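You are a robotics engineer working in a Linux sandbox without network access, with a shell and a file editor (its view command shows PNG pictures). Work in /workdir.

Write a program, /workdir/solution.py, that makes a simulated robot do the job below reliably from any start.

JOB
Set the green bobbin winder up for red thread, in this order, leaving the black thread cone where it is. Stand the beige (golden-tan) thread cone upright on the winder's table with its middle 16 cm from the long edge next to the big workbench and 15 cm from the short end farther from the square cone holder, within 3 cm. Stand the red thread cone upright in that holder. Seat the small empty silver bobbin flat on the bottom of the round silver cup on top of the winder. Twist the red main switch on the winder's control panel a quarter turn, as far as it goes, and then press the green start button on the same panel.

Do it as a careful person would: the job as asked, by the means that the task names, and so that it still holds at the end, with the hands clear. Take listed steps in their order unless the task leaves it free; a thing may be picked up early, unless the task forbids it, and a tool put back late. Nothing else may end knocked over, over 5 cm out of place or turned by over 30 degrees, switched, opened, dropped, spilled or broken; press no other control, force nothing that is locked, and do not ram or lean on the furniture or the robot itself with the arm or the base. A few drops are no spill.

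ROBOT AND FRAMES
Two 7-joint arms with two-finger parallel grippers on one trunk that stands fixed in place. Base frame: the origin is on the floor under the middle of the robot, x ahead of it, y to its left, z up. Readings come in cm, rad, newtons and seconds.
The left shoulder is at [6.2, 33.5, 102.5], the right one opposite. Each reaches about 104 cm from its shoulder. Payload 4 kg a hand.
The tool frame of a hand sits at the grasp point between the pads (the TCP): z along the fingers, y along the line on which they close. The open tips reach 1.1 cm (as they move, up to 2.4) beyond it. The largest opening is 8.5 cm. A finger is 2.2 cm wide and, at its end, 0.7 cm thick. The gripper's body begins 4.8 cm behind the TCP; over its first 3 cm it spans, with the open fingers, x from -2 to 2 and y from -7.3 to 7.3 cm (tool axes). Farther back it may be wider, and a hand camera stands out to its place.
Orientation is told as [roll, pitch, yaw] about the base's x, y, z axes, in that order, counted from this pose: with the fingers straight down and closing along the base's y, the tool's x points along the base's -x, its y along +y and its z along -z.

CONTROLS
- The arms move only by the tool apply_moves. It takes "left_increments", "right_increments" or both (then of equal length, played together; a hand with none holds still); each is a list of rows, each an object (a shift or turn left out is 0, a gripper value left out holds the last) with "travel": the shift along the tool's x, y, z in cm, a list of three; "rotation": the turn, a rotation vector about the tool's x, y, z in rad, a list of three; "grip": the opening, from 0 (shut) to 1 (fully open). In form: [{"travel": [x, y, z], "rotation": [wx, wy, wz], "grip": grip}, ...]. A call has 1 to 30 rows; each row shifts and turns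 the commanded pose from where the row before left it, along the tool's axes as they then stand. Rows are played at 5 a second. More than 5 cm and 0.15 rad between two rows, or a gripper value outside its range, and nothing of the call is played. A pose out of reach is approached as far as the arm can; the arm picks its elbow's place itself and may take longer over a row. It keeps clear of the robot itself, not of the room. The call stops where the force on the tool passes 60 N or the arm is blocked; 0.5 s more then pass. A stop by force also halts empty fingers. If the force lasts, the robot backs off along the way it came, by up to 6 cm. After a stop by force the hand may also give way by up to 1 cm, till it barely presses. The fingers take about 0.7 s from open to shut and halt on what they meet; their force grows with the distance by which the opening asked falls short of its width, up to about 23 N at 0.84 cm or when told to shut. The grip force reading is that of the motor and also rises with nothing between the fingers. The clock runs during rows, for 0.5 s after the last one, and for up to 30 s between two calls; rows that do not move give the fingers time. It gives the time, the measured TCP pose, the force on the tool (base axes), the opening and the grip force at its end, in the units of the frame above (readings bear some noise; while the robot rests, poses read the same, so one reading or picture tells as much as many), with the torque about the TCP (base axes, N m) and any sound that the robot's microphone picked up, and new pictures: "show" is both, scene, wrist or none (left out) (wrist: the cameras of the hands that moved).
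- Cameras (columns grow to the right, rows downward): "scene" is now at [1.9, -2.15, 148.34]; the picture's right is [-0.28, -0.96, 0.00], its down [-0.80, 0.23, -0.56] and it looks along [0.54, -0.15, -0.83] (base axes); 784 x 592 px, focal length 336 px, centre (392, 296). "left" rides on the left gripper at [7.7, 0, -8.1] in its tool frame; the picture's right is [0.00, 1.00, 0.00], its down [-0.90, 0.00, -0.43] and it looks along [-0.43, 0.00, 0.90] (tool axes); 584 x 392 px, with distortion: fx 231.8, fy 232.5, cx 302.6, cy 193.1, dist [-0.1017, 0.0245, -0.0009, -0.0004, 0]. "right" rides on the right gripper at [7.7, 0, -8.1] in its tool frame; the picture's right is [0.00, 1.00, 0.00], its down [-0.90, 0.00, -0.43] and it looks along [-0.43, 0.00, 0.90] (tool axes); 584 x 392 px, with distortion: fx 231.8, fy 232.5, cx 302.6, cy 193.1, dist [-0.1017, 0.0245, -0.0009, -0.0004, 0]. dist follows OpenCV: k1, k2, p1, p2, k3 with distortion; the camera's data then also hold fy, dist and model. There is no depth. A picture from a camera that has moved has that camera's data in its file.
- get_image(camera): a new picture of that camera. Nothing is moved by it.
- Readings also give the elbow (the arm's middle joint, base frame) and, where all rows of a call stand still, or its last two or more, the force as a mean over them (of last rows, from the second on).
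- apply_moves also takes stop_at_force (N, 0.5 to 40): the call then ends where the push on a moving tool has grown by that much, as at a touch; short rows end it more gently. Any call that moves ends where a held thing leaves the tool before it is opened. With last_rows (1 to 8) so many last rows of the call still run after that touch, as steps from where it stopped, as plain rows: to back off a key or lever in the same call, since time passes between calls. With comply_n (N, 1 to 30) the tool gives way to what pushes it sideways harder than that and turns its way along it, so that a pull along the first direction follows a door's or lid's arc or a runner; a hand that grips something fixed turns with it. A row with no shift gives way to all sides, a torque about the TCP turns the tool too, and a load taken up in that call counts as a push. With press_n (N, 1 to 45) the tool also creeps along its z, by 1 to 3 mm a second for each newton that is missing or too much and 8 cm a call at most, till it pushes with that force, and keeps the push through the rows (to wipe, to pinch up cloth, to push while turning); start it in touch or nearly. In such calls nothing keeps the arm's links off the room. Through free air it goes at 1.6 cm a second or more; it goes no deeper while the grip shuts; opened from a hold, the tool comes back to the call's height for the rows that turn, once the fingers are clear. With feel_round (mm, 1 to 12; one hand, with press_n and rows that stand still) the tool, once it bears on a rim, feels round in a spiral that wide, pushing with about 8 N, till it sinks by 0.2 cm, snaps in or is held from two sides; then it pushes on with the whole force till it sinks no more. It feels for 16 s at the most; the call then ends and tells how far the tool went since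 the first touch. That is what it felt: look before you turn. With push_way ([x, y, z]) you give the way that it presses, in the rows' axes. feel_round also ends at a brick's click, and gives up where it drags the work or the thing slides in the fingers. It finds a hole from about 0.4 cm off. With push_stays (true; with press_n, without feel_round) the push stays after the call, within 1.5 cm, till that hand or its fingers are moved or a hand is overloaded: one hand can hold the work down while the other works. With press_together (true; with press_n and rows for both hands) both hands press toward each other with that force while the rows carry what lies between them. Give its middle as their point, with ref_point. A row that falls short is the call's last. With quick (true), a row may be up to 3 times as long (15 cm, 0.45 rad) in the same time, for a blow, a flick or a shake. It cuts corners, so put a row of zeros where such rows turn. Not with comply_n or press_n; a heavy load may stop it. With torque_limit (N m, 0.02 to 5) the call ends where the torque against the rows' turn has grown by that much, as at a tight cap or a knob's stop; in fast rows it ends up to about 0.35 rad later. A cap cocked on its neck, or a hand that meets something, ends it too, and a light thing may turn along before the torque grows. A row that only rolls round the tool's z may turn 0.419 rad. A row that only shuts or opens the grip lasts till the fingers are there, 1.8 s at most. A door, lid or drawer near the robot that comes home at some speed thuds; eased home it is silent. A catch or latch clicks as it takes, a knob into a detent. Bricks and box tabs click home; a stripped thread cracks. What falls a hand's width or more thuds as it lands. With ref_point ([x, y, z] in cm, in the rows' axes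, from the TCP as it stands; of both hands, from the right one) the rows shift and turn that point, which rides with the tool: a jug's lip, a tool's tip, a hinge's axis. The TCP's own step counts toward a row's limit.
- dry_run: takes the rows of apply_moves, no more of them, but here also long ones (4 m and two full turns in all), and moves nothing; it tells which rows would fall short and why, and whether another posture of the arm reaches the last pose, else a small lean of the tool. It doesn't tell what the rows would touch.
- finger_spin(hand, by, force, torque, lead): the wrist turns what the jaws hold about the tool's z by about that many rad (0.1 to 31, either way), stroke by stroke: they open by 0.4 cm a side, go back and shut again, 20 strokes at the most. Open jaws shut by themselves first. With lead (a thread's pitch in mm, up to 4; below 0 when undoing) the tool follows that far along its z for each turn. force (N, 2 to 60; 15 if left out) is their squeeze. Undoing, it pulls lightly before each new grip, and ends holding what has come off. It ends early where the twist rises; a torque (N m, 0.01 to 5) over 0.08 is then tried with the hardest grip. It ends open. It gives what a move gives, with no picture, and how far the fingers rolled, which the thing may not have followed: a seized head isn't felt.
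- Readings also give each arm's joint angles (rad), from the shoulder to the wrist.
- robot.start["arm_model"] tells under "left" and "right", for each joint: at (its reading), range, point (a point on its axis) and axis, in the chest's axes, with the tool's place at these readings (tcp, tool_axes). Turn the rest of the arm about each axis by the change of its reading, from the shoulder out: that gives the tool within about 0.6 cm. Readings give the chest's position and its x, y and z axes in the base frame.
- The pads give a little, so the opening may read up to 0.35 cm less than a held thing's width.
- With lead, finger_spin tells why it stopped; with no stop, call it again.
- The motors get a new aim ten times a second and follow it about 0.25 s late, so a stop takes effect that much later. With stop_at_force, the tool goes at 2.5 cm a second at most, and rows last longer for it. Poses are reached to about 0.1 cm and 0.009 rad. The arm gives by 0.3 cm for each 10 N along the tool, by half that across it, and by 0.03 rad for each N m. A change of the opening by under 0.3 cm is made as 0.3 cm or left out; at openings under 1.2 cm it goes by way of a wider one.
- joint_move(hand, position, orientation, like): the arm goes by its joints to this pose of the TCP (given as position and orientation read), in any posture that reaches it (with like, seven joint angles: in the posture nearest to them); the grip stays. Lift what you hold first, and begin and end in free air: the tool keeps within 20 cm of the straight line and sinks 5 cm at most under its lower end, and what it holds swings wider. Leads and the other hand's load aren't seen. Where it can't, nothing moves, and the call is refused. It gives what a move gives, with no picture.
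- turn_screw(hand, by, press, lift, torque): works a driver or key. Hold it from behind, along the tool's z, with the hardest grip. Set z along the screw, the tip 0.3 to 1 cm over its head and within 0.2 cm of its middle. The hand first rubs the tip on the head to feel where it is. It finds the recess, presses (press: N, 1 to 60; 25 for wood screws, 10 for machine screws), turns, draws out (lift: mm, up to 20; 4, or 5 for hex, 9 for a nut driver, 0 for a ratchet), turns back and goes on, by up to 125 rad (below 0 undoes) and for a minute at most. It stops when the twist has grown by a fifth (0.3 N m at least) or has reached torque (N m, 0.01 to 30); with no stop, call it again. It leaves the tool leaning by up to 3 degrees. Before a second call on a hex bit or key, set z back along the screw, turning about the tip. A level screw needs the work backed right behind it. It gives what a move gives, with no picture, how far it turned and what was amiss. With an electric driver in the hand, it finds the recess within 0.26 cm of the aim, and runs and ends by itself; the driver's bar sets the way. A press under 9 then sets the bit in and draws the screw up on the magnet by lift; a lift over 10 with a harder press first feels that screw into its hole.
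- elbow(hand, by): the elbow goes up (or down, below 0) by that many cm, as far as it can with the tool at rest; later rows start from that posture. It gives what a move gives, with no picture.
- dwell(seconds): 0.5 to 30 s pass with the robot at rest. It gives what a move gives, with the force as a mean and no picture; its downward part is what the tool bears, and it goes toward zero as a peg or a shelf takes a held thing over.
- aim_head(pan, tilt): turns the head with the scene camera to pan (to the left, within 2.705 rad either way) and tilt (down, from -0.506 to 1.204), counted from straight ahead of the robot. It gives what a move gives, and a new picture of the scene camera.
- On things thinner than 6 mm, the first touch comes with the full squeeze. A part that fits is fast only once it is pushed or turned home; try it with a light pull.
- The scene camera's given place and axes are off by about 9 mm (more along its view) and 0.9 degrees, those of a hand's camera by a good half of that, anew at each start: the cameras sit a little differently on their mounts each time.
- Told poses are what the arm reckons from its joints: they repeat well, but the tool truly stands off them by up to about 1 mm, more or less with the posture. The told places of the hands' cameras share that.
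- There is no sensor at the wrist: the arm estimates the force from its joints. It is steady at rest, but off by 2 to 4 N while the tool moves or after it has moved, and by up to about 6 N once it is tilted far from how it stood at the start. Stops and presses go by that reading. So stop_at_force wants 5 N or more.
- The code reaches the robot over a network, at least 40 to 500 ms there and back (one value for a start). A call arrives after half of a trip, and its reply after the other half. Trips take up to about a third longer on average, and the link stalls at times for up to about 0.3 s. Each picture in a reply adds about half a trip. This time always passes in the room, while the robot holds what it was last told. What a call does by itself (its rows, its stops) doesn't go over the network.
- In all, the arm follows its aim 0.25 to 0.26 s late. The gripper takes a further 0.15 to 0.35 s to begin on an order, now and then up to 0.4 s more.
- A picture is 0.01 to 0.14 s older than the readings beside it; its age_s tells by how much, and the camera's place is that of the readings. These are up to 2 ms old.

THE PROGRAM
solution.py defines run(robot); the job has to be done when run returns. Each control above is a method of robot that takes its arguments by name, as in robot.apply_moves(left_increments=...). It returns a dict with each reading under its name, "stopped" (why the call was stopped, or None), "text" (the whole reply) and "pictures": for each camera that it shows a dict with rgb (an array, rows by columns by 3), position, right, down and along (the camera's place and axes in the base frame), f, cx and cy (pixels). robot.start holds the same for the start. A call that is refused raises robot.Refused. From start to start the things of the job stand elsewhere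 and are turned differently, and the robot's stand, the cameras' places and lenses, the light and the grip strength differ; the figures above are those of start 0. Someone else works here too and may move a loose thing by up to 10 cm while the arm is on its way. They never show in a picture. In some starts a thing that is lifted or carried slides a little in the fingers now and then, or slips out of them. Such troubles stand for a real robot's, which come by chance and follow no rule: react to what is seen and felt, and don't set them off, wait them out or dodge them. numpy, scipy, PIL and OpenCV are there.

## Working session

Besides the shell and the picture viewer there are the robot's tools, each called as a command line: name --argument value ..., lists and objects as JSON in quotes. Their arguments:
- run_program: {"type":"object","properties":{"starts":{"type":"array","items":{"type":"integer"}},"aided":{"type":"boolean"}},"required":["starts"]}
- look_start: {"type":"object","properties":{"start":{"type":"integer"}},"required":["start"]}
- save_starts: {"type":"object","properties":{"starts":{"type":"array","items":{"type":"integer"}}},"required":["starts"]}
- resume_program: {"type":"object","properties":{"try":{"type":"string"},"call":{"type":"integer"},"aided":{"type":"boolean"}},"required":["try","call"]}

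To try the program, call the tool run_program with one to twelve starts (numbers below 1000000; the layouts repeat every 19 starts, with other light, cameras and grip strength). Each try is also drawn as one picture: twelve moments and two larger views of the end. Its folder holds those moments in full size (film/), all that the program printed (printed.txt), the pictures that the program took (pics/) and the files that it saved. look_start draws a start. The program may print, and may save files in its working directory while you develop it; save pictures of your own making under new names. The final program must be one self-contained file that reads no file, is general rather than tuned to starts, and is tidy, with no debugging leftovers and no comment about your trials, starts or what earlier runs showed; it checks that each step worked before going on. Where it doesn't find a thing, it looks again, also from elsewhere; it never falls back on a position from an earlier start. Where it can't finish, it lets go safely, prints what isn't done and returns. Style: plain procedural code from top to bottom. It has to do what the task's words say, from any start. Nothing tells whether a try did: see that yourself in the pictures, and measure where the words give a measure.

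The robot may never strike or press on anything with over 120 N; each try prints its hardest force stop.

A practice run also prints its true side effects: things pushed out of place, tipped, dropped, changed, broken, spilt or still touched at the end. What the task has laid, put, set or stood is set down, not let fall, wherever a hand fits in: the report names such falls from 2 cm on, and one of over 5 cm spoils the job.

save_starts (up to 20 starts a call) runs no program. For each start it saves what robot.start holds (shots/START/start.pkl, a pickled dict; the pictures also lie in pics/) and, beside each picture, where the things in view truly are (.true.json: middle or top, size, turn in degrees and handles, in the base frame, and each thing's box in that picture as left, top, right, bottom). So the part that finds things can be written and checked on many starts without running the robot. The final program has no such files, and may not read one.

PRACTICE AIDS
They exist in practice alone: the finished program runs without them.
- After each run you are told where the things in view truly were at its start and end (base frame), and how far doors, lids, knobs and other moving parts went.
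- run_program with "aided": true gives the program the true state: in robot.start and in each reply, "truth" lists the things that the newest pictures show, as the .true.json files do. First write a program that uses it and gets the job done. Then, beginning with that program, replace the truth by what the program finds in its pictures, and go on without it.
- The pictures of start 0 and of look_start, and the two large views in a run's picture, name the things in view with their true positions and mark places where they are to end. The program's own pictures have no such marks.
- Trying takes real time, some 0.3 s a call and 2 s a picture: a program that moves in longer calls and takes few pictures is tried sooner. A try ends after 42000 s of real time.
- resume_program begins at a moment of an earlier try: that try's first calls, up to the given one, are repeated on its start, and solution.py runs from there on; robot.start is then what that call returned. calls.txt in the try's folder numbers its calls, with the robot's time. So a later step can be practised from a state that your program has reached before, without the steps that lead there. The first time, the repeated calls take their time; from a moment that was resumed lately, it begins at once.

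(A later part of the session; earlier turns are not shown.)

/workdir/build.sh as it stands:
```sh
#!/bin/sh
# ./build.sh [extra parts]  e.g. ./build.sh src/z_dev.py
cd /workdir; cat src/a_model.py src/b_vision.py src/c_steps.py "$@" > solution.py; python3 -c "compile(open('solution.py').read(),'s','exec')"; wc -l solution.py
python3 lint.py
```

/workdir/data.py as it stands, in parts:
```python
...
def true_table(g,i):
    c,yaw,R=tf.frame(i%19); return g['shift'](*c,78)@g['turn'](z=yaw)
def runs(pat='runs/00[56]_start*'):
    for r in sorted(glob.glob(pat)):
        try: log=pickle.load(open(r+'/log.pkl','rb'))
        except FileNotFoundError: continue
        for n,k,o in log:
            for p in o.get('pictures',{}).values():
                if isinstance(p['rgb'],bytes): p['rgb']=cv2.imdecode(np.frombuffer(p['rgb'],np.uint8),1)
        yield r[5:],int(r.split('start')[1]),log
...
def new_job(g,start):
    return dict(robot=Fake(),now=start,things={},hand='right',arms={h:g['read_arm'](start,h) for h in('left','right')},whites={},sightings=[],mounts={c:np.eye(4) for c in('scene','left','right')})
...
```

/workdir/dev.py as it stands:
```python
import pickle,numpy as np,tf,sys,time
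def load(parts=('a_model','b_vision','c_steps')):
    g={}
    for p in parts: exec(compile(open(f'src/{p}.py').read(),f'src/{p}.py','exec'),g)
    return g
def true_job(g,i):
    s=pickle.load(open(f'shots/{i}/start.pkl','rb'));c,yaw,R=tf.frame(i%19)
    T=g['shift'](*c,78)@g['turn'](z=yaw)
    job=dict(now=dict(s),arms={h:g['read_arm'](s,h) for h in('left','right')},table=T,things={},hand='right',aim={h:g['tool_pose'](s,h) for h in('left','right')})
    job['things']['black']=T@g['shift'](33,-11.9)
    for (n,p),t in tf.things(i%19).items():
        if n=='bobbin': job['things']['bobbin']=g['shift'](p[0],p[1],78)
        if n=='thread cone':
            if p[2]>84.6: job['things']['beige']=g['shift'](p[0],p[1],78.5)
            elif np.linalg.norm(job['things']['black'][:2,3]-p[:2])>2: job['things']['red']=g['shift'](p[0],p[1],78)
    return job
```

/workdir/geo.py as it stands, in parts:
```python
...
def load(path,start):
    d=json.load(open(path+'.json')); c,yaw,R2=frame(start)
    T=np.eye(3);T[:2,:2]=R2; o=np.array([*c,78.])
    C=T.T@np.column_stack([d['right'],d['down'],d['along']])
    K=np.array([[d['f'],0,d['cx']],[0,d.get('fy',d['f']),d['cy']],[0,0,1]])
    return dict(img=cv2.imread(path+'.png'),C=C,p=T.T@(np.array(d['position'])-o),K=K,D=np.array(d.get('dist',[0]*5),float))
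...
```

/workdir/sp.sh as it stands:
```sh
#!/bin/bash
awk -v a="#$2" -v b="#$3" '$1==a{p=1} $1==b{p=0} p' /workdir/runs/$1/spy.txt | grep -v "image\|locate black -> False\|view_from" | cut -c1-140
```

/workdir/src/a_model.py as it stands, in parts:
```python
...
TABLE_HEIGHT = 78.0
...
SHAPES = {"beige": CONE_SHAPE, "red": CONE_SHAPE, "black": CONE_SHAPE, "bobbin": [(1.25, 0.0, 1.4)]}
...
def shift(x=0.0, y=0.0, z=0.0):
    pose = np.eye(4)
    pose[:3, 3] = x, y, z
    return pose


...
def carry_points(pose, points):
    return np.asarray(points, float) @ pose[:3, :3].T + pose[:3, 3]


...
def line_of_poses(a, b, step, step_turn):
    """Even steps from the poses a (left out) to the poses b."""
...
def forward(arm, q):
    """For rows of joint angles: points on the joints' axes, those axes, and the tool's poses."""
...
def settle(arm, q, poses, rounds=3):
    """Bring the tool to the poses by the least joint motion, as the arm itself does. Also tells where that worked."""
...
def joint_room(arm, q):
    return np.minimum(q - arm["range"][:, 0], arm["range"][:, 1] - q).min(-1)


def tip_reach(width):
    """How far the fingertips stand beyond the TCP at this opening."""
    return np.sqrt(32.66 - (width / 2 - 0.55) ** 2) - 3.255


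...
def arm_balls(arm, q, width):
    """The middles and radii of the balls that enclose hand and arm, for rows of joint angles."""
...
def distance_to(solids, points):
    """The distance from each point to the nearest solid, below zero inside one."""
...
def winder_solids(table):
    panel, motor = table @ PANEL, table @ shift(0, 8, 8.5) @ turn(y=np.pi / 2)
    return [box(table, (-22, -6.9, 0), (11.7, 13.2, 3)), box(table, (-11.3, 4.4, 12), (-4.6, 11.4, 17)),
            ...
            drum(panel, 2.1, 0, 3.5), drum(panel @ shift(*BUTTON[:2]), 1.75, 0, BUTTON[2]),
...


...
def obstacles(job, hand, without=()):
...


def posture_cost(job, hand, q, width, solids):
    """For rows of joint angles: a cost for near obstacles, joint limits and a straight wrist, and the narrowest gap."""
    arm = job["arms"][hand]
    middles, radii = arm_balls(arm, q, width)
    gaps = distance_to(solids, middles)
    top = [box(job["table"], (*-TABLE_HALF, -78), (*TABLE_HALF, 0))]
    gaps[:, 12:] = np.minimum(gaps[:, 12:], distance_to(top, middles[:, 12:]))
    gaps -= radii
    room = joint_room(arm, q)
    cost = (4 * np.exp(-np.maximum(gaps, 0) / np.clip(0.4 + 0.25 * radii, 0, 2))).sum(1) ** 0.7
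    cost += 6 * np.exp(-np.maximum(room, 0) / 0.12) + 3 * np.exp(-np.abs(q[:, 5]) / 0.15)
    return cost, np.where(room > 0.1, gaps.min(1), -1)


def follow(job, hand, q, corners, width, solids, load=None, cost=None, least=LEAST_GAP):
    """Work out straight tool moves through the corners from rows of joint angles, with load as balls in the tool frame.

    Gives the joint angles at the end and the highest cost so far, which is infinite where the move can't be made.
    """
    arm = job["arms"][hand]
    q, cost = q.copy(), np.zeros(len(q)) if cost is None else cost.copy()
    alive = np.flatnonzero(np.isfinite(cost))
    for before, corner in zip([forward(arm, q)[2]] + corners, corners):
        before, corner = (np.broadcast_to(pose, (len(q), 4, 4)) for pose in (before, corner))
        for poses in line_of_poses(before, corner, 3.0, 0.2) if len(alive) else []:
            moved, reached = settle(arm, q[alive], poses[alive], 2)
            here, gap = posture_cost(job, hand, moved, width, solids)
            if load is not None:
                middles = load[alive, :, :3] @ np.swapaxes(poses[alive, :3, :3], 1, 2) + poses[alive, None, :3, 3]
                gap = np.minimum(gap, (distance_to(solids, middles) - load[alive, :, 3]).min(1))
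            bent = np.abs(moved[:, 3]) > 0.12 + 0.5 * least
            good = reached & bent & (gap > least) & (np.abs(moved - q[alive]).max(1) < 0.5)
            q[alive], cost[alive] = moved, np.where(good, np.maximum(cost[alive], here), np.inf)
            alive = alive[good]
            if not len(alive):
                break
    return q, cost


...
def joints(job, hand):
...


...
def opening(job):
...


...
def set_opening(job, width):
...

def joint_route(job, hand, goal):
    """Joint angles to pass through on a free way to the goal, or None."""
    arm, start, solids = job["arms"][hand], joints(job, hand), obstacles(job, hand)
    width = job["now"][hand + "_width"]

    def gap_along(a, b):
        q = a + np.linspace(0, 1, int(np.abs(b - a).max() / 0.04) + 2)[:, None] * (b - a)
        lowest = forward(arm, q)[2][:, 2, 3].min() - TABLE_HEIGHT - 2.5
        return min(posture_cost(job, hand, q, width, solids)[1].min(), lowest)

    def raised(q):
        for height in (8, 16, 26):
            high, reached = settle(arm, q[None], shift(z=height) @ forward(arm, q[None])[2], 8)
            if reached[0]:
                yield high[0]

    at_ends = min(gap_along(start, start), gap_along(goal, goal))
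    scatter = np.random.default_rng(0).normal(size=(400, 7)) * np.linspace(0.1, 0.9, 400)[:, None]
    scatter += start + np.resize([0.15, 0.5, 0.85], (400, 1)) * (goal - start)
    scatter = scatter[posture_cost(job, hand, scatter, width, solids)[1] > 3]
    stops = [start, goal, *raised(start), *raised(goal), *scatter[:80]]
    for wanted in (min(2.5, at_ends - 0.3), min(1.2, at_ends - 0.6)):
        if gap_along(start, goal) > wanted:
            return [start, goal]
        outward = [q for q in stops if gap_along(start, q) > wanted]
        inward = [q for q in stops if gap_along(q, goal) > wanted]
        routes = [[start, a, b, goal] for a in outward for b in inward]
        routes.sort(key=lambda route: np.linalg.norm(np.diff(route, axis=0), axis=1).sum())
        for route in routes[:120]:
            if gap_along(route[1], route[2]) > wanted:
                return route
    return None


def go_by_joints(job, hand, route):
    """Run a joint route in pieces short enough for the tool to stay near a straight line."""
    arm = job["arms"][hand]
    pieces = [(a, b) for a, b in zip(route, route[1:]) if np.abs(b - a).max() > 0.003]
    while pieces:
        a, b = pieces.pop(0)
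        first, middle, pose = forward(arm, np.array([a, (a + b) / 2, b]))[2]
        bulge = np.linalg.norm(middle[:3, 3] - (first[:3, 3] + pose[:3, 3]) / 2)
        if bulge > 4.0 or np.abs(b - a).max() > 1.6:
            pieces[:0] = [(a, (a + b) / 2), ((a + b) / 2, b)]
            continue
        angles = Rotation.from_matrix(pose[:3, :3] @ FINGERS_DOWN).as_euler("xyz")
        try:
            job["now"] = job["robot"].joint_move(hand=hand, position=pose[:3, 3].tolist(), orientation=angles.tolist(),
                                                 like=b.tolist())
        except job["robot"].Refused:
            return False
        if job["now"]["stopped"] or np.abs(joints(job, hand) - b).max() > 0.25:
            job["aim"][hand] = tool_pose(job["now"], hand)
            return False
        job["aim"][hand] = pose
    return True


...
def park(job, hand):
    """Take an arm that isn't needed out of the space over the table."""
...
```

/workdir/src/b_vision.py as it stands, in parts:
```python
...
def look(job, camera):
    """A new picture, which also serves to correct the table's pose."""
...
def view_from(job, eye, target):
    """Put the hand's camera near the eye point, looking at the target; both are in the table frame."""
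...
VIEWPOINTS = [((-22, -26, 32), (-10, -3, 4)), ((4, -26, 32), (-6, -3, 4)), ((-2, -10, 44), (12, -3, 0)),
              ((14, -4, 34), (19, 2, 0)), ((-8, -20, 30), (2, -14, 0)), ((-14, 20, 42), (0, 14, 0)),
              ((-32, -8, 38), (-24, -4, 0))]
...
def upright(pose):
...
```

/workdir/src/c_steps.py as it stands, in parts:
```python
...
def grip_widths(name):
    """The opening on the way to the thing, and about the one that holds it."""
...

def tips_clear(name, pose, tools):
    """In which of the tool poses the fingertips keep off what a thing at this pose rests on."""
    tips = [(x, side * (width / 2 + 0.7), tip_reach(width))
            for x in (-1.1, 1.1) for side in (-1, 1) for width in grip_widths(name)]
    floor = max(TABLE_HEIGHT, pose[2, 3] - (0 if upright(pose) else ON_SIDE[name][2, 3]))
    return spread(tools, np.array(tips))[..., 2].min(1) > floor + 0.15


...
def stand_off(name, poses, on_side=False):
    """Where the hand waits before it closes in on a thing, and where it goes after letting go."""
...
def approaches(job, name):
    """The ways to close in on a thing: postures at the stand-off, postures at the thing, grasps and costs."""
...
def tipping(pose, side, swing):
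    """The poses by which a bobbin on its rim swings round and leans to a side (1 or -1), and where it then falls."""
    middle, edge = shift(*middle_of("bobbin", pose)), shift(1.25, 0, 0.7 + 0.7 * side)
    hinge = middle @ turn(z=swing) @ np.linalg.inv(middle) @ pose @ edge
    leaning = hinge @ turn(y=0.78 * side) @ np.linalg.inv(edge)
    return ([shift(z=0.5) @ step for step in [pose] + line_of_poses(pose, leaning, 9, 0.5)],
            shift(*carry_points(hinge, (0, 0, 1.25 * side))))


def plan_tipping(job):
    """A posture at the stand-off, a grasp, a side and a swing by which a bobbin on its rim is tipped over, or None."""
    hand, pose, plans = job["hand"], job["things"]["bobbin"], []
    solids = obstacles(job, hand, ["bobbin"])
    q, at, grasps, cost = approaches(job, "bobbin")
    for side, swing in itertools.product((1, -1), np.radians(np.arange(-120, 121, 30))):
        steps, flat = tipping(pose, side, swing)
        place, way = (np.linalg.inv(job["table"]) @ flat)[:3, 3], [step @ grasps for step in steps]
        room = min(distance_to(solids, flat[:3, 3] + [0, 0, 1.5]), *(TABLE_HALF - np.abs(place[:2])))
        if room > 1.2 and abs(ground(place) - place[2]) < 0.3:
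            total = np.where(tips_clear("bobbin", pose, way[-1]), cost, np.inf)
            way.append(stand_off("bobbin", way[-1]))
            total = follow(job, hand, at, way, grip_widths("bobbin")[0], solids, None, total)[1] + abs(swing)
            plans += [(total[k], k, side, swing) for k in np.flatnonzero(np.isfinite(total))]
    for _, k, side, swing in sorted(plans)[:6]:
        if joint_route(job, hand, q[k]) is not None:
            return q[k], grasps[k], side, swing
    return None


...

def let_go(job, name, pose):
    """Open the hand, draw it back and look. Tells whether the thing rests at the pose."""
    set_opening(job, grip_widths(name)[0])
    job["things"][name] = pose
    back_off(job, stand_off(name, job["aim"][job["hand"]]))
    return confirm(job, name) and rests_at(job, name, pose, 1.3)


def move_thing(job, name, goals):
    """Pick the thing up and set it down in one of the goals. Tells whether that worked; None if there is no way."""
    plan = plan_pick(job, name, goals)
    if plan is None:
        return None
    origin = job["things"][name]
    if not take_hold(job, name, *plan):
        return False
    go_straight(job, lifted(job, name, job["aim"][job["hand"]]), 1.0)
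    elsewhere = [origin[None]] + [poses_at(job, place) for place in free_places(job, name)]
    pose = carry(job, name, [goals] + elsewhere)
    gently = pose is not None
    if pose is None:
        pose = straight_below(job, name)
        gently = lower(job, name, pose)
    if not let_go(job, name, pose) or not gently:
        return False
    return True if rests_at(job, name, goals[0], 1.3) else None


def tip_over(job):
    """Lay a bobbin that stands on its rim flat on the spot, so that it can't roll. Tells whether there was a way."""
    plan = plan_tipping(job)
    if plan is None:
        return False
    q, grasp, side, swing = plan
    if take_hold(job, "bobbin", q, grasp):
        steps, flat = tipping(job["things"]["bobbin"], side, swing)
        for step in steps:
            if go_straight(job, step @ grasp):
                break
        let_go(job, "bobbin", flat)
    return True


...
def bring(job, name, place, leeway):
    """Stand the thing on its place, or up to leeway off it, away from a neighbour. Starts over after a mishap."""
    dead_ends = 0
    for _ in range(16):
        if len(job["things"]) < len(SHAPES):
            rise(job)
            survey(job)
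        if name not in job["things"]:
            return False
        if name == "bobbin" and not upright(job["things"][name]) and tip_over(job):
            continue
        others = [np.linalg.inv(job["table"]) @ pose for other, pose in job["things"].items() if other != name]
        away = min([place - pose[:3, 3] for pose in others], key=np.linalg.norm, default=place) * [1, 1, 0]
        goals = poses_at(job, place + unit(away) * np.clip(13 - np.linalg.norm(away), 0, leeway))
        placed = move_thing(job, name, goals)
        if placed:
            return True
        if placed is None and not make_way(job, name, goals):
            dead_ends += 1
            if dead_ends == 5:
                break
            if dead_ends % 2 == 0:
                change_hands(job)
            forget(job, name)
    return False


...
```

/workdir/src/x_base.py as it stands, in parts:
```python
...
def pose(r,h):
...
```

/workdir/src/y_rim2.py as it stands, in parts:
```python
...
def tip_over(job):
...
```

```bash
cd /workdir && python3 - <<'EOF'
s=open('src/c_steps.py').read()
def rep(a,b):
    global s
    assert s.count(a)==1,(a,s.count(a))
    s=s.replace(a,b)
rep('''def tips_clear(name, pose, tools):
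    """In which of the tool poses the fingertips keep off what a thing at this pose rests on."""
    tips = [(x, side * (width / 2 + 0.7), tip_reach(width))
            for x in (-1.1, 1.1) for side in (-1, 1) for width in grip_widths(name)]''',
'''def tips_clear(name, pose, tools, widths=None):
    """In which of the tool poses the fingertips keep off what a thing at this pose rests on."""
    tips = [(x, side * (width / 2 + 0.7), tip_reach(width))
            for x in (-1.1, 1.1) for side in (-1, 1) for width in widths or grip_widths(name)]''')
rep('''    return ([shift(z=0.5) @ step for step in [pose] + line_of_poses(pose, leaning, 9, 0.5)],
''','''    return ([shift(z=0.5) @ step for step in [pose] + line_of_poses(pose, leaning, 9, 0.5)] + [leaning],
''')
rep('''    q, at, grasps, cost = approaches(job, "bobbin")
    for side''','''    q, at, grasps, cost = approaches(job, "bobbin")
    by_faces = np.abs(grasps[:, 2, 1]) > 0.9
    for side''')
rep('''            total = np.where(tips_clear("bobbin", pose, way[-1]), cost, np.inf)
            way.append(stand_off("bobbin", way[-1]))
            total = follow(job, hand, at, way, grip_widths("bobbin")[0], solids, None, total)[1] + abs(swing)
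''','''            clear = np.where(by_faces, *(tips_clear("bobbin", pose, way[-1], [width]) for width in (2.2, 3.3)))
            way.append(stand_off("bobbin", way[-1]))
            total = follow(job, hand, at, way, 3.3, solids, None, np.where(clear, cost, np.inf))[1] + abs(swing)
''')
rep('''def let_go(job, name, pose):
    """Open the hand, draw it back and look. Tells whether the thing rests at the pose."""
    set_opening(job, grip_widths(name)[0])''','''def let_go(job, name, pose, width):
    """Open the hand to this width, draw it back and look. Tells whether the thing rests at the pose."""
    set_opening(job, width)''')
rep("if not let_go(job, name, pose) or not gently:","if not let_go(job, name, pose, grip_widths(name)[0]) or not gently:")
rep('''let_go(job, "bobbin", flat)''','''let_go(job, "bobbin", flat, opening(job) + 0.8)''')
rep('''    dead_ends = 0
''','''    dead_ends = tips = 0
''')
rep('''        if name == "bobbin" and not upright(job["things"][name]) and tip_over(job):
            continue''','''        if name == "bobbin" and not upright(job["things"][name]) and tips < 4 and tip_over(job):
            tips += 1
            continue''')
open('src/c_steps.py','w').write(s)
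EOF
./build.sh src/y_rim2.py src/z_dev.py; awk 'length>120' src/[abc]_[mvs]*.py; export OMP_NUM_THREADS=1; (python3 t6.py 1 25 > o1 &) ; python3 t6.py 2 25; sleep 15; cat o1
```

```text
1557 solution.py
unused []
17 [ 6.  -8.3  0. ] 123 appr 0; 3 [-0.8 -9.5  0. ] 18 appr 55; 11 [  9.3 -10.2   0. ] 103 appr 105; 4 [ 2.3 -8.7  0. ] 141 appr 0; 21 of 25 faces 11
5 [ 0.8 -8.3  0. ] 93 appr 0; 3 [ 8.4 -9.2  0. ] 158 appr 90; 8 [ 6.  -9.8  0. ] 173 appr 0; 8 [ 9.1 -9.6  0. ] 159 appr 39; 21 of 25 faces 13
```

run_program --starts '[117,126,133,140]' --aided true

```text
start 117: the program ran to its end; ended at 604 s after 242 calls; force stops 0; side effects: none; picture: runs/020_start117/film.png
truly, at the start (base frame, cm): thread cone middle [38.4, 1.3, 84.9], turned 0.0 degrees; winder table top [68.3, -5.0, 78.0], turned 180.0 degrees; thread cone middle [92.0, -19.4, 84.4], turned 70.0 degrees; bobbin winder cone holder top [38.4, 1.3, 78.5], turned 0.0 degrees; bobbin middle [63.5, -17.6, 78.7], turned 156.0 degrees; bobbin winder cup top [73.3, -8.0, 81.6], turned 0.0 degrees; bobbin winder main switch middle [51.5, -13.3, 87.4], turned to -0.0 degrees (shut 0.0, open 90.0); bobbin winder start button middle [61.0, -12.5, 87.5], slid to -0.0 (shut 0.0, open 0.4); bobbin winder drive wheel middle [70.6, 3.0, 86.5], turned to -0.0 degrees (shut 0.0, open 360.0); bobbin winder turning cup middle [73.3, -8.0, 81.5], turned to 0.0 degrees (shut 0.0, open 360.0)
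truly, at the end (base frame, cm): thread cone middle [38.4, 1.3, 84.9], turned 0.0 degrees; winder table top [68.3, -5.0, 78.0], turned 180.0 degrees; thread cone middle [92.0, -19.4, 84.4], turned 70.0 degrees; bobbin winder cone holder top [38.4, 1.3, 78.5], turned 0.0 degrees; bobbin middle [73.3, -8.0, 82.3], turned 178.0 degrees; bobbin winder cup top [73.3, -8.0, 81.6], turned -1.0 degrees; bobbin winder main switch middle [51.5, -13.3, 87.4], turned to -0.0 degrees (shut 0.0, open 90.0); bobbin winder start button middle [61.0, -12.5, 87.5], slid to -0.0 (shut 0.0, open 0.4); bobbin winder turning cup middle [73.3, -8.0, 81.5], turned to -0.7 degrees (shut 0.0, open 360.0); bobbin winder drive wheel middle [70.6, 3.0, 86.5], turned to -0.0 degrees (shut 0.0, open 360.0); lining scraps middle [49.1, 65.3, 92.5], turned 84.0 degrees; court shoe middle [53.3, 79.1, 94.1], turned 4.0 degrees; thread cone middle [101.2, -17.2, 84.4], turned 90.0 degrees; bagged pair middle [63.1, 61.1, 104.5], turned 69.0 degrees
truly, parts that move: bobbin winder main switch turns from 0 (shut) to 90 (open) degrees: -0 at the start, -0 to -0 on the way, -0 at the end; bobbin winder start button slides from 0 (shut) to 4 (open) mm: -0 at the start, -0 to -0 on the way, -0 at the end; bobbin winder drive wheel turns from 0 (shut) to 360 (open) degrees: -0 at the start, -0 to -0 on the way, -0 at the end; bobbin winder turning cup turns from 0 (shut) to 360 (open) degrees: 0 at the start, -0.7 to 0 on the way, -0.7 at the end
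rim at [  1.1 -11.2   0. ] -82 True
#63 confirm bobbin -> False fit 0.40 seen 1.0
#63 move_thing bobbin -> False
#110 tip True [180]
#115 tip True [180]
cup True [180]
#158 stopped in row 4 (right hand): the force on the tool changed by as muc 
#159 stopped in row 4 (right hand): the force on the tool changed by as muc 
rim at [ -2.7 -11.4   0. ] -61 True
#215 tip True [0]
cup True [0]
All done
cpu 233

start 126: the program ran to its end; ended at 429 s after 176 calls; force stops 0; side effects: none; picture: runs/020_start126/film.png
truly, at the start (base frame, cm): thread cone middle [39.4, 2.9, 84.9], turned 6.0 degrees; winder table top [69.8, -0.2, 78.0], turned -174.0 degrees; thread cone middle [89.4, -5.7, 84.4], turned 121.0 degrees; bobbin winder cone holder top [39.4, 2.9, 78.5], turned 6.0 degrees; bobbin middle [64.3, -19.9, 78.7], turned -87.0 degrees; bobbin winder cup top [75.1, -2.7, 81.6], turned 6.0 degrees; bobbin winder main switch middle [54.0, -10.2, 87.4], turned to -0.0 degrees (shut 0.0, open 90.0); bobbin winder start button middle [63.3, -8.4, 87.5], slid to -0.0 (shut 0.0, open 0.4); bobbin winder drive wheel middle [71.3, 8.0, 86.5], turned to -0.0 degrees (shut 0.0, open 360.0); bobbin winder turning cup middle [75.1, -2.7, 81.5], turned to 0.0 degrees (shut 0.0, open 360.0)
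truly, at the end (base frame, cm): thread cone middle [39.4, 2.9, 84.9], turned 6.0 degrees; winder table top [69.8, -0.2, 78.0], turned -174.0 degrees; thread cone middle [89.4, -5.7, 84.4], turned 121.0 degrees; bobbin winder cone holder top [39.4, 2.9, 78.5], turned 6.0 degrees; bobbin middle [75.2, -2.6, 82.3], turned 109.0 degrees; bobbin winder cup top [75.1, -2.7, 81.6], turned 6.0 degrees; bobbin winder main switch middle [54.0, -10.2, 87.4], turned to -0.0 degrees (shut 0.0, open 90.0); bobbin winder start button middle [63.3, -8.4, 87.5], slid to -0.0 (shut 0.0, open 0.4); bobbin winder turning cup middle [75.1, -2.7, 81.5], turned to 0.9 degrees (shut 0.0, open 360.0); bobbin winder drive wheel middle [71.3, 8.0, 86.5], turned to -0.0 degrees (shut 0.0, open 360.0); lining scraps middle [43.3, 67.6, 92.5], turned 90.0 degrees; court shoe middle [46.1, 81.9, 94.1], turned 10.0 degrees; thread cone middle [103.8, -8.9, 84.4], turned 96.0 degrees; bagged pair middle [57.7, 65.0, 104.5], turned 75.0 degrees
truly, parts that move: bobbin winder main switch turns from 0 (shut) to 90 (open) degrees: -0 at the start, -0 to -0 on the way, -0 at the end; bobbin winder start button slides from 0 (shut) to 4 (open) mm: -0 at the start, -0 to -0 on the way, -0 at the end; bobbin winder drive wheel turns from 0 (shut) to 360 (open) degrees: -0 at the start, -0 to -0 on the way, -0 at the end; bobbin winder turning cup turns from 0 (shut) to 360 (open) degrees: 0 at the start, -0.2 to 3.2 on the way, 0.9 at the end
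rim at [  4.7 -13.5   0. ] -171 True
#69 tip True []
cup True [180]
rim at [ -4.8 -14.9   0. ] -85 False
#155 make_way bobbin -> True
cup True [180]
All done
cpu 163

start 133: the program ran to its end; ended at 337 s after 174 calls; force stops 0; side effects: none; picture: runs/020_start133/film.png
truly, at the start (base frame, cm): thread cone middle [36.0, 1.3, 84.9], turned 7.0 degrees; winder table top [66.5, -1.3, 78.0], turned -173.0 degrees; thread cone middle [86.5, -9.1, 84.4], turned 67.0 degrees; bobbin winder cone holder top [36.0, 1.3, 78.5], turned 7.0 degrees; bobbin middle [52.8, -20.3, 78.7], turned 79.0 degrees; bobbin winder cup top [71.8, -3.7, 81.6], turned 7.0 degrees; bobbin winder main switch middle [50.8, -11.6, 87.4], turned to -0.0 degrees (shut 0.0, open 90.0); bobbin winder start button middle [60.1, -9.6, 87.5], slid to -0.0 (shut 0.0, open 0.4); bobbin winder drive wheel middle [67.8, 6.9, 86.5], turned to -0.0 degrees (shut 0.0, open 360.0)
truly, at the end (base frame, cm): thread cone middle [36.0, 1.3, 84.9], turned 7.0 degrees; winder table top [66.5, -1.3, 78.0], turned -173.0 degrees; thread cone middle [86.5, -9.1, 84.4], turned 67.0 degrees; bobbin winder cone holder top [36.0, 1.3, 78.5], turned 7.0 degrees; bobbin middle [71.8, -3.8, 82.3], turned 135.0 degrees; bobbin winder cup top [71.8, -3.7, 81.6], turned 7.0 degrees; bobbin winder main switch middle [50.8, -11.6, 87.4], turned to -0.0 degrees (shut 0.0, open 90.0); bobbin winder start button middle [60.1, -9.6, 87.5], slid to -0.0 (shut 0.0, open 0.4); bobbin winder turning cup middle [71.8, -3.7, 81.5], turned to 0.3 degrees (shut 0.0, open 360.0); bobbin winder drive wheel middle [67.8, 6.9, 86.5], turned to -0.0 degrees (shut 0.0, open 360.0); thread cone middle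 [100.6, -9.5, 84.4], turned 97.0 degrees; bagged pair middle [53.3, 63.7, 104.5], turned 76.0 degrees
truly, parts that move: bobbin winder main switch turns from 0 (shut) to 90 (open) degrees: -0 at the start, -0 to -0 on the way, -0 at the end; bobbin winder start button slides from 0 (shut) to 4 (open) mm: -0 at the start, -0 to -0 on the way, -0 at the end; bobbin winder drive wheel turns from 0 (shut) to 360 (open) degrees: -0 at the start, -0 to -0 on the way, -0 at the end; bobbin winder turning cup turns from 0 (shut) to 360 (open) degrees: 0 at the start, -0.1 to 0.3 on the way, 0.3 at the end
rim at [  9.1 -17.    0. ] -168 True
#77 tip True []
#81 tip True []
cup True [180]
rim at [ 4.9 -9.3  0. ] -110 True
#154 tip True [0]
cup True [0]
All done
cpu 115

start 140: the program ran to its end; ended at 295 s after 143 calls; force stops 1, the hardest at 63 N; side effects: none; picture: runs/020_start140/film.png
truly, at the start (base frame, cm): thread cone middle [86.7, -16.5, 84.9], turned -131.0 degrees; winder table top [62.5, -35.2, 78.0], turned 49.0 degrees; thread cone middle [39.7, -45.5, 84.4], turned 75.0 degrees; bobbin winder cone holder top [86.7, -16.5, 78.5], turned -131.0 degrees; bobbin middle [52.2, -50.0, 78.7], turned -47.0 degrees; bobbin winder cup top [56.9, -37.0, 81.6], turned -131.0 degrees; bobbin winder main switch middle [67.1, -17.0, 87.4], turned to -0.0 degrees (shut 0.0, open 90.0); bobbin winder start button middle [61.6, -24.7, 87.5], slid to -0.0 (shut 0.0, open 0.4); nail box middle [82.5, 52.4, 92.7], turned -21.0 degrees; thread cone middle [31.7, -52.1, 84.4], turned -41.0 degrees; bobbin winder turning cup middle [56.9, -37.0, 81.5], turned to 0.0 degrees (shut 0.0, open 360.0)
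truly, at the end (base frame, cm): thread cone middle [86.7, -16.5, 84.9], turned -131.0 degrees; winder table top [62.5, -35.2, 78.0], turned 49.0 degrees; thread cone middle [39.7, -45.5, 84.4], turned 75.0 degrees; bobbin winder cone holder top [86.7, -16.5, 78.5], turned -131.0 degrees; bobbin middle [56.9, -36.9, 82.3], turned -87.0 degrees; bobbin winder cup top [56.9, -37.0, 81.6], turned -134.0 degrees; bobbin winder main switch middle [67.1, -17.0, 87.4], turned to -0.0 degrees (shut 0.0, open 90.0); bobbin winder start button middle [61.6, -24.7, 87.5], slid to -0.0 (shut 0.0, open 0.4); bobbin winder drive wheel middle [67.0, -42.1, 86.5], turned to 2.5 degrees (shut 0.0, open 360.0); bobbin winder turning cup middle [56.9, -37.0, 81.5], turned to -3.1 degrees (shut 0.0, open 360.0); nail box middle [82.5, 52.4, 92.7], turned -21.0 degrees; thread cone middle [31.7, -52.1, 84.4], turned -41.0 degrees
truly, parts that move: bobbin winder main switch turns from 0 (shut) to 90 (open) degrees: -0 at the start, -0 to -0 on the way, -0 at the end; bobbin winder start button slides from 0 (shut) to 4 (open) mm: -0 at the start, -0 to -0 on the way, -0 at the end; bobbin winder turning cup turns from 0 (shut) to 360 (open) degrees: 0 at the start, -3.1 to 0 on the way, -3.1 at the end; bobbin winder drive wheel turns from 0 (shut) to 360 (open) degrees: -0 at the start, -0 to 38.6 on the way, 2.5 at the end
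rim at [  9.1 -10.5   0. ] -131 True
#68 tip True [180]
cup True [180]
rim at [  3.5 -12.3   0. ] -58 False
#104 stopped (right hand): the force on the tool passed its limit at 63 N ( 
#105 stopped (right hand): the arm was blocked (hand on something outside); 
cup True [180]
All done
cpu 85
```

```bash
cd /workdir && ./sp.sh 020_start140 92 118; cat show.py; cat rp.py | head -40
```

```text
#92 joint r t196.6 [57.69, -48.81, 88.47] F[3.1, -4.3, 0.1] w3.72 g0.0  
   confirm bobbin -> True fit 0.60 seen 1.0 at [ 5.6 -2.3  4.3] up1 err 0.84
#96 apply r1 t200.8 [57.76, -49.63, 88.52] F[3.2, -4.0, -0.2] w3.72 g0.2  
#97 apply r4 t202.2 [57.26, -42.26, 84.96] F[4.0, -3.5, -1.0] w3.72 g0.0  
   confirm bobbin -> True fit 0.57 seen 1.0 at [ 5.4 -2.4  4.3] up1 err 0.61
#99 apply r8 t205.8 [57.08, -39.55, 83.81] F[3.1, -4.9, -0.6] w3.72 g0.0  
#100 apply r2 t207.5 [57.07, -39.53, 83.81] F[2.5, -4.5, -1.0] w0.0 g23.2  
#101 apply r2 t209.1 [57.07, -39.54, 83.81] F[2.5, -4.5, -1.0] w3.67 g0.0  
#102 apply r6 t211.0 [57.79, -49.7, 88.45] F[2.3, -3.8, 0.2] w3.67 g0.1  
#103 apply r5 t212.7 [57.96, -52.12, 97.08] F[3.0, -5.2, -1.1] w3.67 g0.1  
#104 joint r t217.2 [59.57, -37.79, 88.87] F[1.7, -3.6, 2.8] w3.67 g0.0 stopped (right hand): the force on the tool passed its limit at 63 N
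#105 joint r t219.4 [61.8, -38.91, 88.51] F[0.5, -5.2, 1.6] w3.75 g0.7 stopped (right hand): the arm was blocked (hand on something outside)
#106 joint r t222.1 [67.49, -35.8, 101.11] F[1.3, 0.4, 1.2] w3.67 g0.0  
#107 joint r t225.9 [65.02, -21.27, 96.26] F[1.1, 0.6, 1.7] w3.67 g0.0  
#108 joint r t229.6 [58.52, -4.69, 99.36] F[1.1, -1.7, 4.0] w3.67 g0.1  
#110 joint r t233.3 [53.07, -15.47, 97.31] F[1.3, -1.0, 4.5] w3.67 g0.1  
#111 joint r t236.0 [45.55, -17.09, 99.37] F[1.8, -1.6, 4.7] w3.67 g0.0  
#113 joint r t239.4 [47.66, -26.21, 103.22] F[1.0, 0.1, 4.3] w3.67 g0.1  
#114 joint r t241.8 [52.33, -25.46, 110.85] F[1.3, 0.7, 3.2] w3.67 g0.0  
#116 joint r t245.2 [49.79, -40.78, 101.04] F[1.3, 0.0, 2.6] w3.67 g0.0  
from data import *
g=load(['a_model','b_vision']);globals().update(g)
want=list(map(int,sys.argv[2].split(',')));both=len(sys.argv)>3;ims=[]
for r,i,log in runs('runs/'+sys.argv[1]):
    job=new_job(g,log[0][2]);job['table']=true_table(g,i)
    for k,(n,kw,o) in enumerate(log):
        if n!='get_image': job['now']=o;continue
        if k in want or kw['camera'] not in job['whites']:
            job['robot'].reply=o;v=take_view(job,kw['camera'])
        if k in want:
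            for m in [bgr(v)]+[paint(v)]*both:
                if kw['camera']=='scene':
                    x,y=project(job,v,job['table'][:3,3]).astype(int);m=cv2.resize(m[y-130:y+140,x-202:x+203],(648,432))
                ims.append(cv2.putText(m,str(k),(5,25),0,.8,(255,0,255),2))
mosaic(ims,2 if both or len(ims)<5 else 3,'v/a.png')
# replay a logged run offline up to call N, then run a snippet with job: python3 rp.py RUN N FUNC [extra parts]  -> pickles job at first call of FUNC after N
from data import *
g=load(['a_model','b_vision','c_steps']+sys.argv[4:])
(r,i,log),=runs('runs/'+sys.argv[1]);N=int(sys.argv[2])
class R:
    class Refused(Exception): pass
    start=log[0][2];k=0
    def __getattr__(s,n):
        def call(**kw):
            R.k+=1; assert log[R.k][0]==n,(R.k,n,log[R.k][0]); return log[R.k][2]
        return call
f=g[sys.argv[3]]
def stop(job,*a,**k):
    if R.k>=N:
        pickle.dump(({x:y for x,y in job.items() if x!='robot'},a,k),open('/tmp/job.pkl','wb'));print('saved at',R.k);sys.exit()
    return f(job,*a,**k)
g[sys.argv[3]]=stop
g['run'](R())
```

```bash
cd /workdir && cat > k2.py <<'EOF'
from data import *
g=load(['a_model','b_vision','c_steps']);globals().update(g)
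(r,i,log),=runs('runs/020_start140')
np.set_printoptions(precision=2,suppress=True,linewidth=150)
job=true_job(g,i%19) if False else new_job(g,log[0][2]);job['table']=true_table(g,i);T=job['table']
for k in range(103,108):
    n,kw,o=log[k];print(k,n,np.array(kw.get('position',[])),np.array(kw.get('like',[])),'->',np.array(o['right_joint angles']),o['right_position'],carry_points(np.linalg.inv(T),o['right_position']))
    if o['stopped']: print(o['stopped'])
a=np.array(log[103][2]['right_joint angles']);b=np.array(log[104][1]['like']);job['now']=log[103][2]
q=a+np.linspace(0,1,11)[:,None]*(b-a)
print(np.c_[carry_points(np.linalg.inv(T),forward(job['arms']['right'],q)[2][:,:3,3]),posture_cost(job,'right',q,3.67,winder_solids(T))[1]])
for k in (104,105):
    q=np.array([log[k][2]['right_joint angles']]);m,rr=arm_balls(job['arms']['right'],q,3.67);d=distance_to(winder_solids(T),m)[0]-rr;print(d.min(),d.argmin())
EOF
python3 k2.py
```

```text
103 apply_moves [] [] -> [-0.88  1.38 -1.05  0.43 -0.03  2.05  1.87] [57.96, -52.12, 97.08] [15.68  7.86 19.08]
104 joint_move [ 59.05 -31.9   84.79] [-0.1   1.26 -0.31  0.52  0.15  1.98  0.3 ] -> [-0.38  1.12 -0.44  0.72  0.04  1.81  0.55] [59.57, -37.79, 88.87] [ 3.84 -0.37 10.87]
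stopped (right hand): the force on the tool passed its limit at 63 N (the readings are from after the stop); the commanded pose is now the measured one
105 joint_move [ 74.26 -15.72  91.32] [-0.09  1.1  -0.31  0.67 -0.33  1.37  0.68] -> [-0.34  0.99 -0.37  0.9   0.1   1.56  0.58] [61.8, -38.91, 88.51] [ 3.21  2.04 10.51]
stopped (right hand): the arm was blocked (hand on something outside); the commanded pose is now the measured one
106 joint_move [ 67.46 -35.8  101.09] [-0.1   0.86 -0.31  0.69  0.31  1.66  0.1 ] -> [-0.09  0.85 -0.26  0.69  0.27  1.66  0.12] [67.49, -35.8, 101.11] [-2.88  4.27 23.11]
107 joint_move [ 65.04 -21.24  96.22] [ 0.45  0.99  0.03  0.68  0.48  1.74 -0.92] -> [ 0.46  0.99  0.06  0.68  0.45  1.74 -0.91] [65.02, -21.27, 96.26] [-12.18  -7.16  18.26]
[[15.68  7.82 19.15 -1.  ]
 [12.98  6.45 17.17 -1.  ]
 [10.6   5.02 15.3  -1.  ]
 [ 8.53  3.56 13.57 -1.  ]
 [ 6.73  2.12 12.   -1.  ]
 [ 5.17  0.73 10.6  -1.  ]
 [ 3.83 -0.56  9.4  -1.  ]
 [ 2.66 -1.76  8.4  -1.  ]
 [ 1.61 -2.84  7.63 -1.  ]
 [ 0.65 -3.8   7.09 -1.  ]
 [-0.25 -4.65  6.79 -1.  ]]
-2.156835985183716 25
-1.4868279218673708 25
```

```bash
cd /workdir && cat dev.py data.py t2.py; cat > k2.py <<'EOF'
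from data import *
g=load(['a_model','b_vision','c_steps']);globals().update(g)
np.set_printoptions(precision=1,suppress=True,linewidth=150)
for i in range(19):
    job=true_job(g,i);job['things']={}
    print(i,[ (round(float(posture_cost(job,h,joints(job,h)[None],8.5,obstacles(job,h))[1][0]),1),round(joint_room(job['arms'][h],joints(job,h)),2)) for h in('left','right')],end='; ')
print()
for r,i,log in runs('runs/015_*'):
    job=new_job(g,log[0][2]);job['table']=true_table(g,i);out=[];far={n:shift(500) for n in SHAPES};job['things']=far;prev='x'
    for k,(n,kw,o) in enumerate(log):
        if n=='joint_move' and prev!=n:
            h=kw['hand'];out.append((posture_cost(job,h,joints(job,h)[None],job['now'][h+'_width'],obstacles(job,h))[1][0],joint_room(job['arms'][h],joints(job,h))*10))
        if n!='get_image': job['now']=o
        prev=n
    print(r[-3:],np.sort(np.array(out)[:,0])[:3],np.min(out,0)[1].round(1),end='; ')
EOF
python3 k2.py
```

```text
import pickle,numpy as np,tf,sys,time
def load(parts=('a_model','b_vision','c_steps')):
    g={}
    for p in parts: exec(compile(open(f'src/{p}.py').read(),f'src/{p}.py','exec'),g)
    return g
def true_job(g,i):
    s=pickle.load(open(f'shots/{i}/start.pkl','rb'));c,yaw,R=tf.frame(i%19)
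    T=g['shift'](*c,78)@g['turn'](z=yaw)
    job=dict(now=dict(s),arms={h:g['read_arm'](s,h) for h in('left','right')},table=T,things={},hand='right',aim={h:g['tool_pose'](s,h) for h in('left','right')})
    job['things']['black']=T@g['shift'](33,-11.9)
    for (n,p),t in tf.things(i%19).items():
        if n=='bobbin': job['things']['bobbin']=g['shift'](p[0],p[1],78)
        if n=='thread cone':
            if p[2]>84.6: job['things']['beige']=g['shift'](p[0],p[1],78.5)
            elif np.linalg.norm(job['things']['black'][:2,3]-p[:2])>2: job['things']['red']=g['shift'](p[0],p[1],78)
    return job
from dev import *
import cv2,glob,re
def true_table(g,i):
    c,yaw,R=tf.frame(i%19); return g['shift'](*c,78)@g['turn'](z=yaw)
def runs(pat='runs/00[56]_start*'):
    for r in sorted(glob.glob(pat)):
        try: log=pickle.load(open(r+'/log.pkl','rb'))
        except FileNotFoundError: continue
        for n,k,o in log:
            for p in o.get('pictures',{}).values():
                if isinstance(p['rgb'],bytes): p['rgb']=cv2.imdecode(np.frombuffer(p['rgb'],np.uint8),1)
        yield r[5:],int(r.split('start')[1]),log
def mosaic(ims,cols,path):
    ims=list(ims); ims+=[np.zeros_like(ims[0])]*(-len(ims)%cols)
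    cv2.imwrite(path,np.vstack([np.hstack(ims[i:i+cols]) for i in range(0,len(ims),cols)]))
class Fake:
    def get_image(s,camera): return s.reply
def new_job(g,start):
    return dict(robot=Fake(),now=start,things={},hand='right',arms={h:g['read_arm'](start,h) for h in('left','right')},whites={},sightings=[],mounts={c:np.eye(4) for c in('scene','left','right')})
def views_of(g,job,log):
    for i,(n,k,o) in enumerate(log):
        if n=='get_image':
            job['robot'].reply=o; yield i,g['take_view'](job,k['camera']),o.get('truth',[])
        else: job['now']=o
def err(T,U):
    D=np.linalg.inv(T)@U; return np.round([D[0,3],D[1,3],np.degrees(np.arctan2(D[1,0],D[0,0]))],2)
def bgr(view): return np.ascontiguousarray(np.uint8(np.clip(view['rgb'][...,::-1]*210,0,255)))
def paint(v):
    C=dict(red=(0,0,255),beige=(0,128,255),yellow=(0,255,255),green=(0,255,0),olive=(0,110,70),black=(255,0,0),pale=(255,255,255))
    m=sum(v[c][...,None]*np.array(k) for c,k in C.items())
    return np.uint8(np.clip(m*(0.35+0.65*v['free'][...,None]),0,255))
def draw(g,job,v,im,name,pose,col=(255,0,255),z=1):
    p,n=g['outline'](job,v,name,pose)
    for x,y in g['project'](job,v,g['carry_points'](pose,p)): cv2.circle(im,(int(round((x+.5)*z-.5)),int(round((y+.5)*z-.5))),1,col,-1)
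from dev import *
g=load();globals().update(g)
def fake_go(job,hand,route):
    job['now'][hand+'_joint angles']=route[-1].tolist(); return True
g['go_by_joints']=fake_go
pc=g['plan_carry'];last=[None]
def pc2(*a):
    last[0]=pc(*a);return last[0]
g['plan_carry']=pc2
def desc(P,T):
    z=T[:3,:3].T@P[:3,2];return f"yaw{np.degrees(np.arctan2(z[1],z[0])):.0f}/t{np.degrees(np.arccos(min(1,-z[2]))):.0f}"
def way(T,grasp):
    W=[(np.linalg.inv(T)@w@np.linalg.inv(grasp))[:3,3] for w in last[0][1][:-1]];return f'h{W[-1][2]:.0f} '+' '.join(f'({w[0]:.0f},{w[1]:.0f})' for w in W)
if __name__=='__main__':
  for i in map(int,sys.argv[1:]):
    job=true_job(g,i);T=job['table'];park(job,'left');o=f"{i}"
    for name,(place,lee) in PLACES.items():
        t=time.time()
        away=min([place-(np.linalg.inv(T)@P)[:3,3] for n,P in job['things'].items() if n!=name],key=np.linalg.norm)*[1,1,0];spot=place+unit(away)*np.clip(13-np.linalg.norm(away),0,lee)
        for k in range(2):
            p=plan_pick(job,name,poses_at(job,spot))
            if p: break
            o+=' SWAP';park(job,job['hand']);job['hand']='left' if job['hand']=='right' else 'right'
        if p is None: o+=f' | {name} NONE'
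        else:
            fake_go(job,job['hand'],[p[0]])
            o+=f" | {name} {desc(job['things'][name]@p[1],T)} {way(T,p[1])} {time.time()-t:.0f}s"
        job['things'][name]=T@shift(*spot)
    print(o,flush=True)
0 [(6.4, np.float64(0.45)), (2.6, np.float64(0.29))]; 1 [(5.9, np.float64(0.41)), (6.4, np.float64(0.63))]; 2 [(6.4, np.float64(0.58)), (3.0, np.float64(0.22))]; 3 [(6.4, np.float64(0.49)), (2.5, np.float64(0.38))]; 4 [(6.4, np.float64(0.42)), (6.4, np.float64(0.33))]; 5 [(6.4, np.float64(0.27)), (6.5, np.float64(0.39))]; 6 [(6.4, np.float64(0.17)), (6.5, np.float64(0.29))]; 7 [(-4.3, np.float64(0.29)), (6.4, np.float64(0.38))]; 8 [(6.4, np.float64(0.29)), (6.4, np.float64(0.32))]; 9 [(6.4, np.float64(0.4)), (6.5, np.float64(0.39))]; 10 [(6.4, np.float64(0.34)), (6.4, np.float64(0.45))]; 11 [(6.4, np.float64(0.21)), (6.5, np.float64(0.44))]; 12 [(6.4, np.float64(0.52)), (6.4, np.float64(0.4))]; 13 [(6.4, np.float64(0.49)), (6.4, np.float64(0.43))]; 14 [(6.4, np.float64(0.18)), (6.4, np.float64(0.38))]; 15 [(6.4, np.float64(0.42)), (6.4, np.float64(0.23))]; 16 [(6.4, np.float64(0.54)), (-0.4, np.float64(0.37))]; 17 [(6.1, np.float64(0.46)), (6.4, np.float64(0.54))]; 18 [(6.4, np.float64(0.59)), (0.7, np.float64(0.45))]; 
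200 [4.4 5.9 6.1] 2.9; 201 [6.4 6.4 6.4] 3.4; 202 [5.5 6.4 6.4] 4.7; 203 [6.1 6.4 6.4] 1.9; 204 [6.3 6.4 6.4] 1.7; 205 [5.9 6.4 6.4] 1.9; 206 [4.8 5.2 5.7] 2.2; 207 [5.1 5.1 5.1] 3.0; 208 [4.5 5.6 6.1] 2.3; 209 [6.4 6.4 6.4] 3.5; 210 [-1.  -1.   5.4] 0.4; 211 [5.1 6.4 6.4] 2.5; 
```

```bash
cd /workdir && python3 - <<'EOF'
s=open('src/a_model.py').read()
def rep(a,b):
    global s
    assert s.count(a)==1,(a,s.count(a))
    s=s.replace(a,b)
rep("    return cost, np.where(room > 0.1, gaps.min(1), -1)\n","    return np.where(room > 0.1, cost, np.inf), gaps.min(1)\n")
rep("good = reached & bent & (gap > least) & (","good = reached & bent & np.isfinite(here) & (gap > least) & (")
a=s.index('def joint_route');b=s.index('def go_by_joints')
s=s[:a]+'''def joint_route(job, hand, goal):
    """Joint angles to pass through on a free way to the goal, or None. From a tight spot it has to get clear soon."""
    arm, start, solids = job["arms"][hand], joints(job, hand), obstacles(job, hand)
    width = job["now"][hand + "_width"]

    def gaps_at(q):
        heights = forward(arm, q)[2][:, 2, 3] - TABLE_HEIGHT - 2.5
        return np.minimum(posture_cost(job, hand, q, width, solids)[1], heights)

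    def free(a, b, room, slack, gain):
        q = a + np.linspace(0, 1, int(np.abs(b - a).max() / 0.04) + 2)[:, None] * (b - a)
        leaving = np.minimum(at_start + gain * np.abs(q - start).max(1), max(at_start, 1.0))
        return (gaps_at(q) > np.minimum(room, np.minimum(leaving, at_goal) - slack)).all()

    def raised(q):
        for height in (8, 16, 26):
            high, reached = settle(arm, q[None], shift(z=height) @ forward(arm, q[None])[2], 8)
            if reached[0] and joint_room(arm, high[0]) > 0.1:
                yield high[0]

    at_start, at_goal = gaps_at(np.array([start, goal]))
    scatter = np.random.default_rng(0).normal(size=(400, 7)) * np.linspace(0.1, 0.9, 400)[:, None]
    scatter += start + np.resize([0.15, 0.5, 0.85], (400, 1)) * (goal - start)
    cost, gap = posture_cost(job, hand, scatter, width, solids)
    stops = [start, goal, *raised(start), *raised(goal), *scatter[np.isfinite(cost) & (gap > 3)][:80]]
    for demands in [(2.5, 0.3, 10), (1.2, 0.6, 10), (1.2, 0.6, 3)] if at_goal > 0 else []:
        if free(start, goal, *demands):
            return [start, goal]
        outward = [q for q in stops if free(start, q, *demands)]
        inward = [q for q in stops if free(q, goal, *demands)]
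        routes = [[start, a, b, goal] for a in outward for b in inward]
        routes.sort(key=lambda route: np.linalg.norm(np.diff(route, axis=0), axis=1).sum())
        for route in routes[:120]:
            if free(route[1], route[2], *demands):
                return route
    return None


'''+s[b:]
open('src/a_model.py','w').write(s)
EOF
grep -n "posture_cost" src/[abc]_[mvs]*.py | cut -c1-150; sed -n 292,308p src/b_vision.py
cat > k2.py <<'EOF'
from data import *
g=load(['a_model','b_vision','c_steps']);globals().update(g)
np.set_printoptions(precision=1,suppress=True,linewidth=150)
def fake_go(job,hand,route):
    print(hand[0],len(route),end=' ');job['now'][hand+'_joint angles']=route[-1].tolist(); return True
g['go_by_joints']=fake_go
for i in (7,16,18,0):
    job=true_job(g,i);job['things']={};print(i,end=': ');park(job,'left');print([view_from(job,*v) for v in VIEWPOINTS])
(r,i,log),=runs('runs/020_start140');job=true_job(g,i%19);job.update(now=dict(log[103][2]),arms=new_job(g,log[0][2])['arms']);print([view_from(job,*v) for v in VIEWPOINTS[:1]])
job['now']=dict(log[104][2]);print([view_from(job,*v) for v in VIEWPOINTS[:1]])
(r,i,log),=runs('runs/015_start210');arms=new_job(g,log[0][2])['arms']
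print([(k,round(float(joint_room(arms['right'],np.array(o['right_joint angles']))),2)) for k,(n,kw,o) in enumerate(log) if n!='get_image' and joint_room(arms['right'],np.array(o['right_joint angles']))<.1])
EOF
python3 k2.py
```

```text
src/a_model.py:278:def posture_cost(job, hand, q, width, solids):
src/a_model.py:304:            here, gap = posture_cost(job, hand, moved, width, solids)
src/a_model.py:369:        return np.minimum(posture_cost(job, hand, q, width, solids)[1], heights)
src/a_model.py:385:    cost, gap = posture_cost(job, hand, scatter, width, solids)
src/a_model.py:441:    cost, gap = posture_cost(job, hand, q, FULL_OPENING, obstacles(job, hand))
src/b_vision.py:307:    cost, gap = posture_cost(job, hand, q, FULL_OPENING, obstacles(job, hand))
src/c_steps.py:132:    cost, gap = posture_cost(job, hand, end_q, wide, solids)
    return view


def view_from(job, eye, target):
    """Put the hand's camera near the eye point, looking at the target; both are in the table frame."""
    line, poses, costs = np.subtract(target, eye), [], []
    for swing, rise, roll in itertools.product((-0.5, -0.25, 0, 0.25, 0.5), (-0.2, 0, 0.2), (-0.7, 0, 0.7)):
        yaw, tilt = np.arctan2(line[1], line[0]) + swing, np.arctan2(np.hypot(*line[:2]), -line[2]) + rise
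        camera = shift(*target) @ pointing(yaw, tilt) @ turn(z=np.pi / 2 + roll) @ shift(z=-np.linalg.norm(line))
        poses.append(job["table"] @ camera @ turn(x=-0.12) @ np.linalg.inv(HAND_CAMERA))
        costs.append(4 * abs(swing) + 8 * abs(rise) + 2 * abs(roll))
    hand = job["hand"]
    q, which = postures(job["arms"][hand], np.array(poses), (-0.7, -0.35, 0.0, 0.35, 0.7))
    if not len(q):
        return False
    cost, gap = posture_cost(job, hand, q, FULL_OPENING, obstacles(job, hand))
    return go_to_best(job, hand, q, np.where(gap > 3, cost + np.array(costs)[which], np.inf))
7: r 2 r 2 r 2 r 2 r 2 r 2 [True, True, True, True, True, False, True]
16: l 4 r 4 r 2 r 2 r 2 r 2 r 2 r 2 [True, True, True, True, True, True, True]
18: l 4 r 2 r 2 r 2 r 2 r 2 r 2 r 2 [True, True, True, True, True, True, True]
0: l 4 r 2 r 2 r 2 r 2 r 2 r 2 r 2 [True, True, True, True, True, True, True]
r 4 [True]
r 4 [True]
[(130, 0.04), (148, 0.03)]
```

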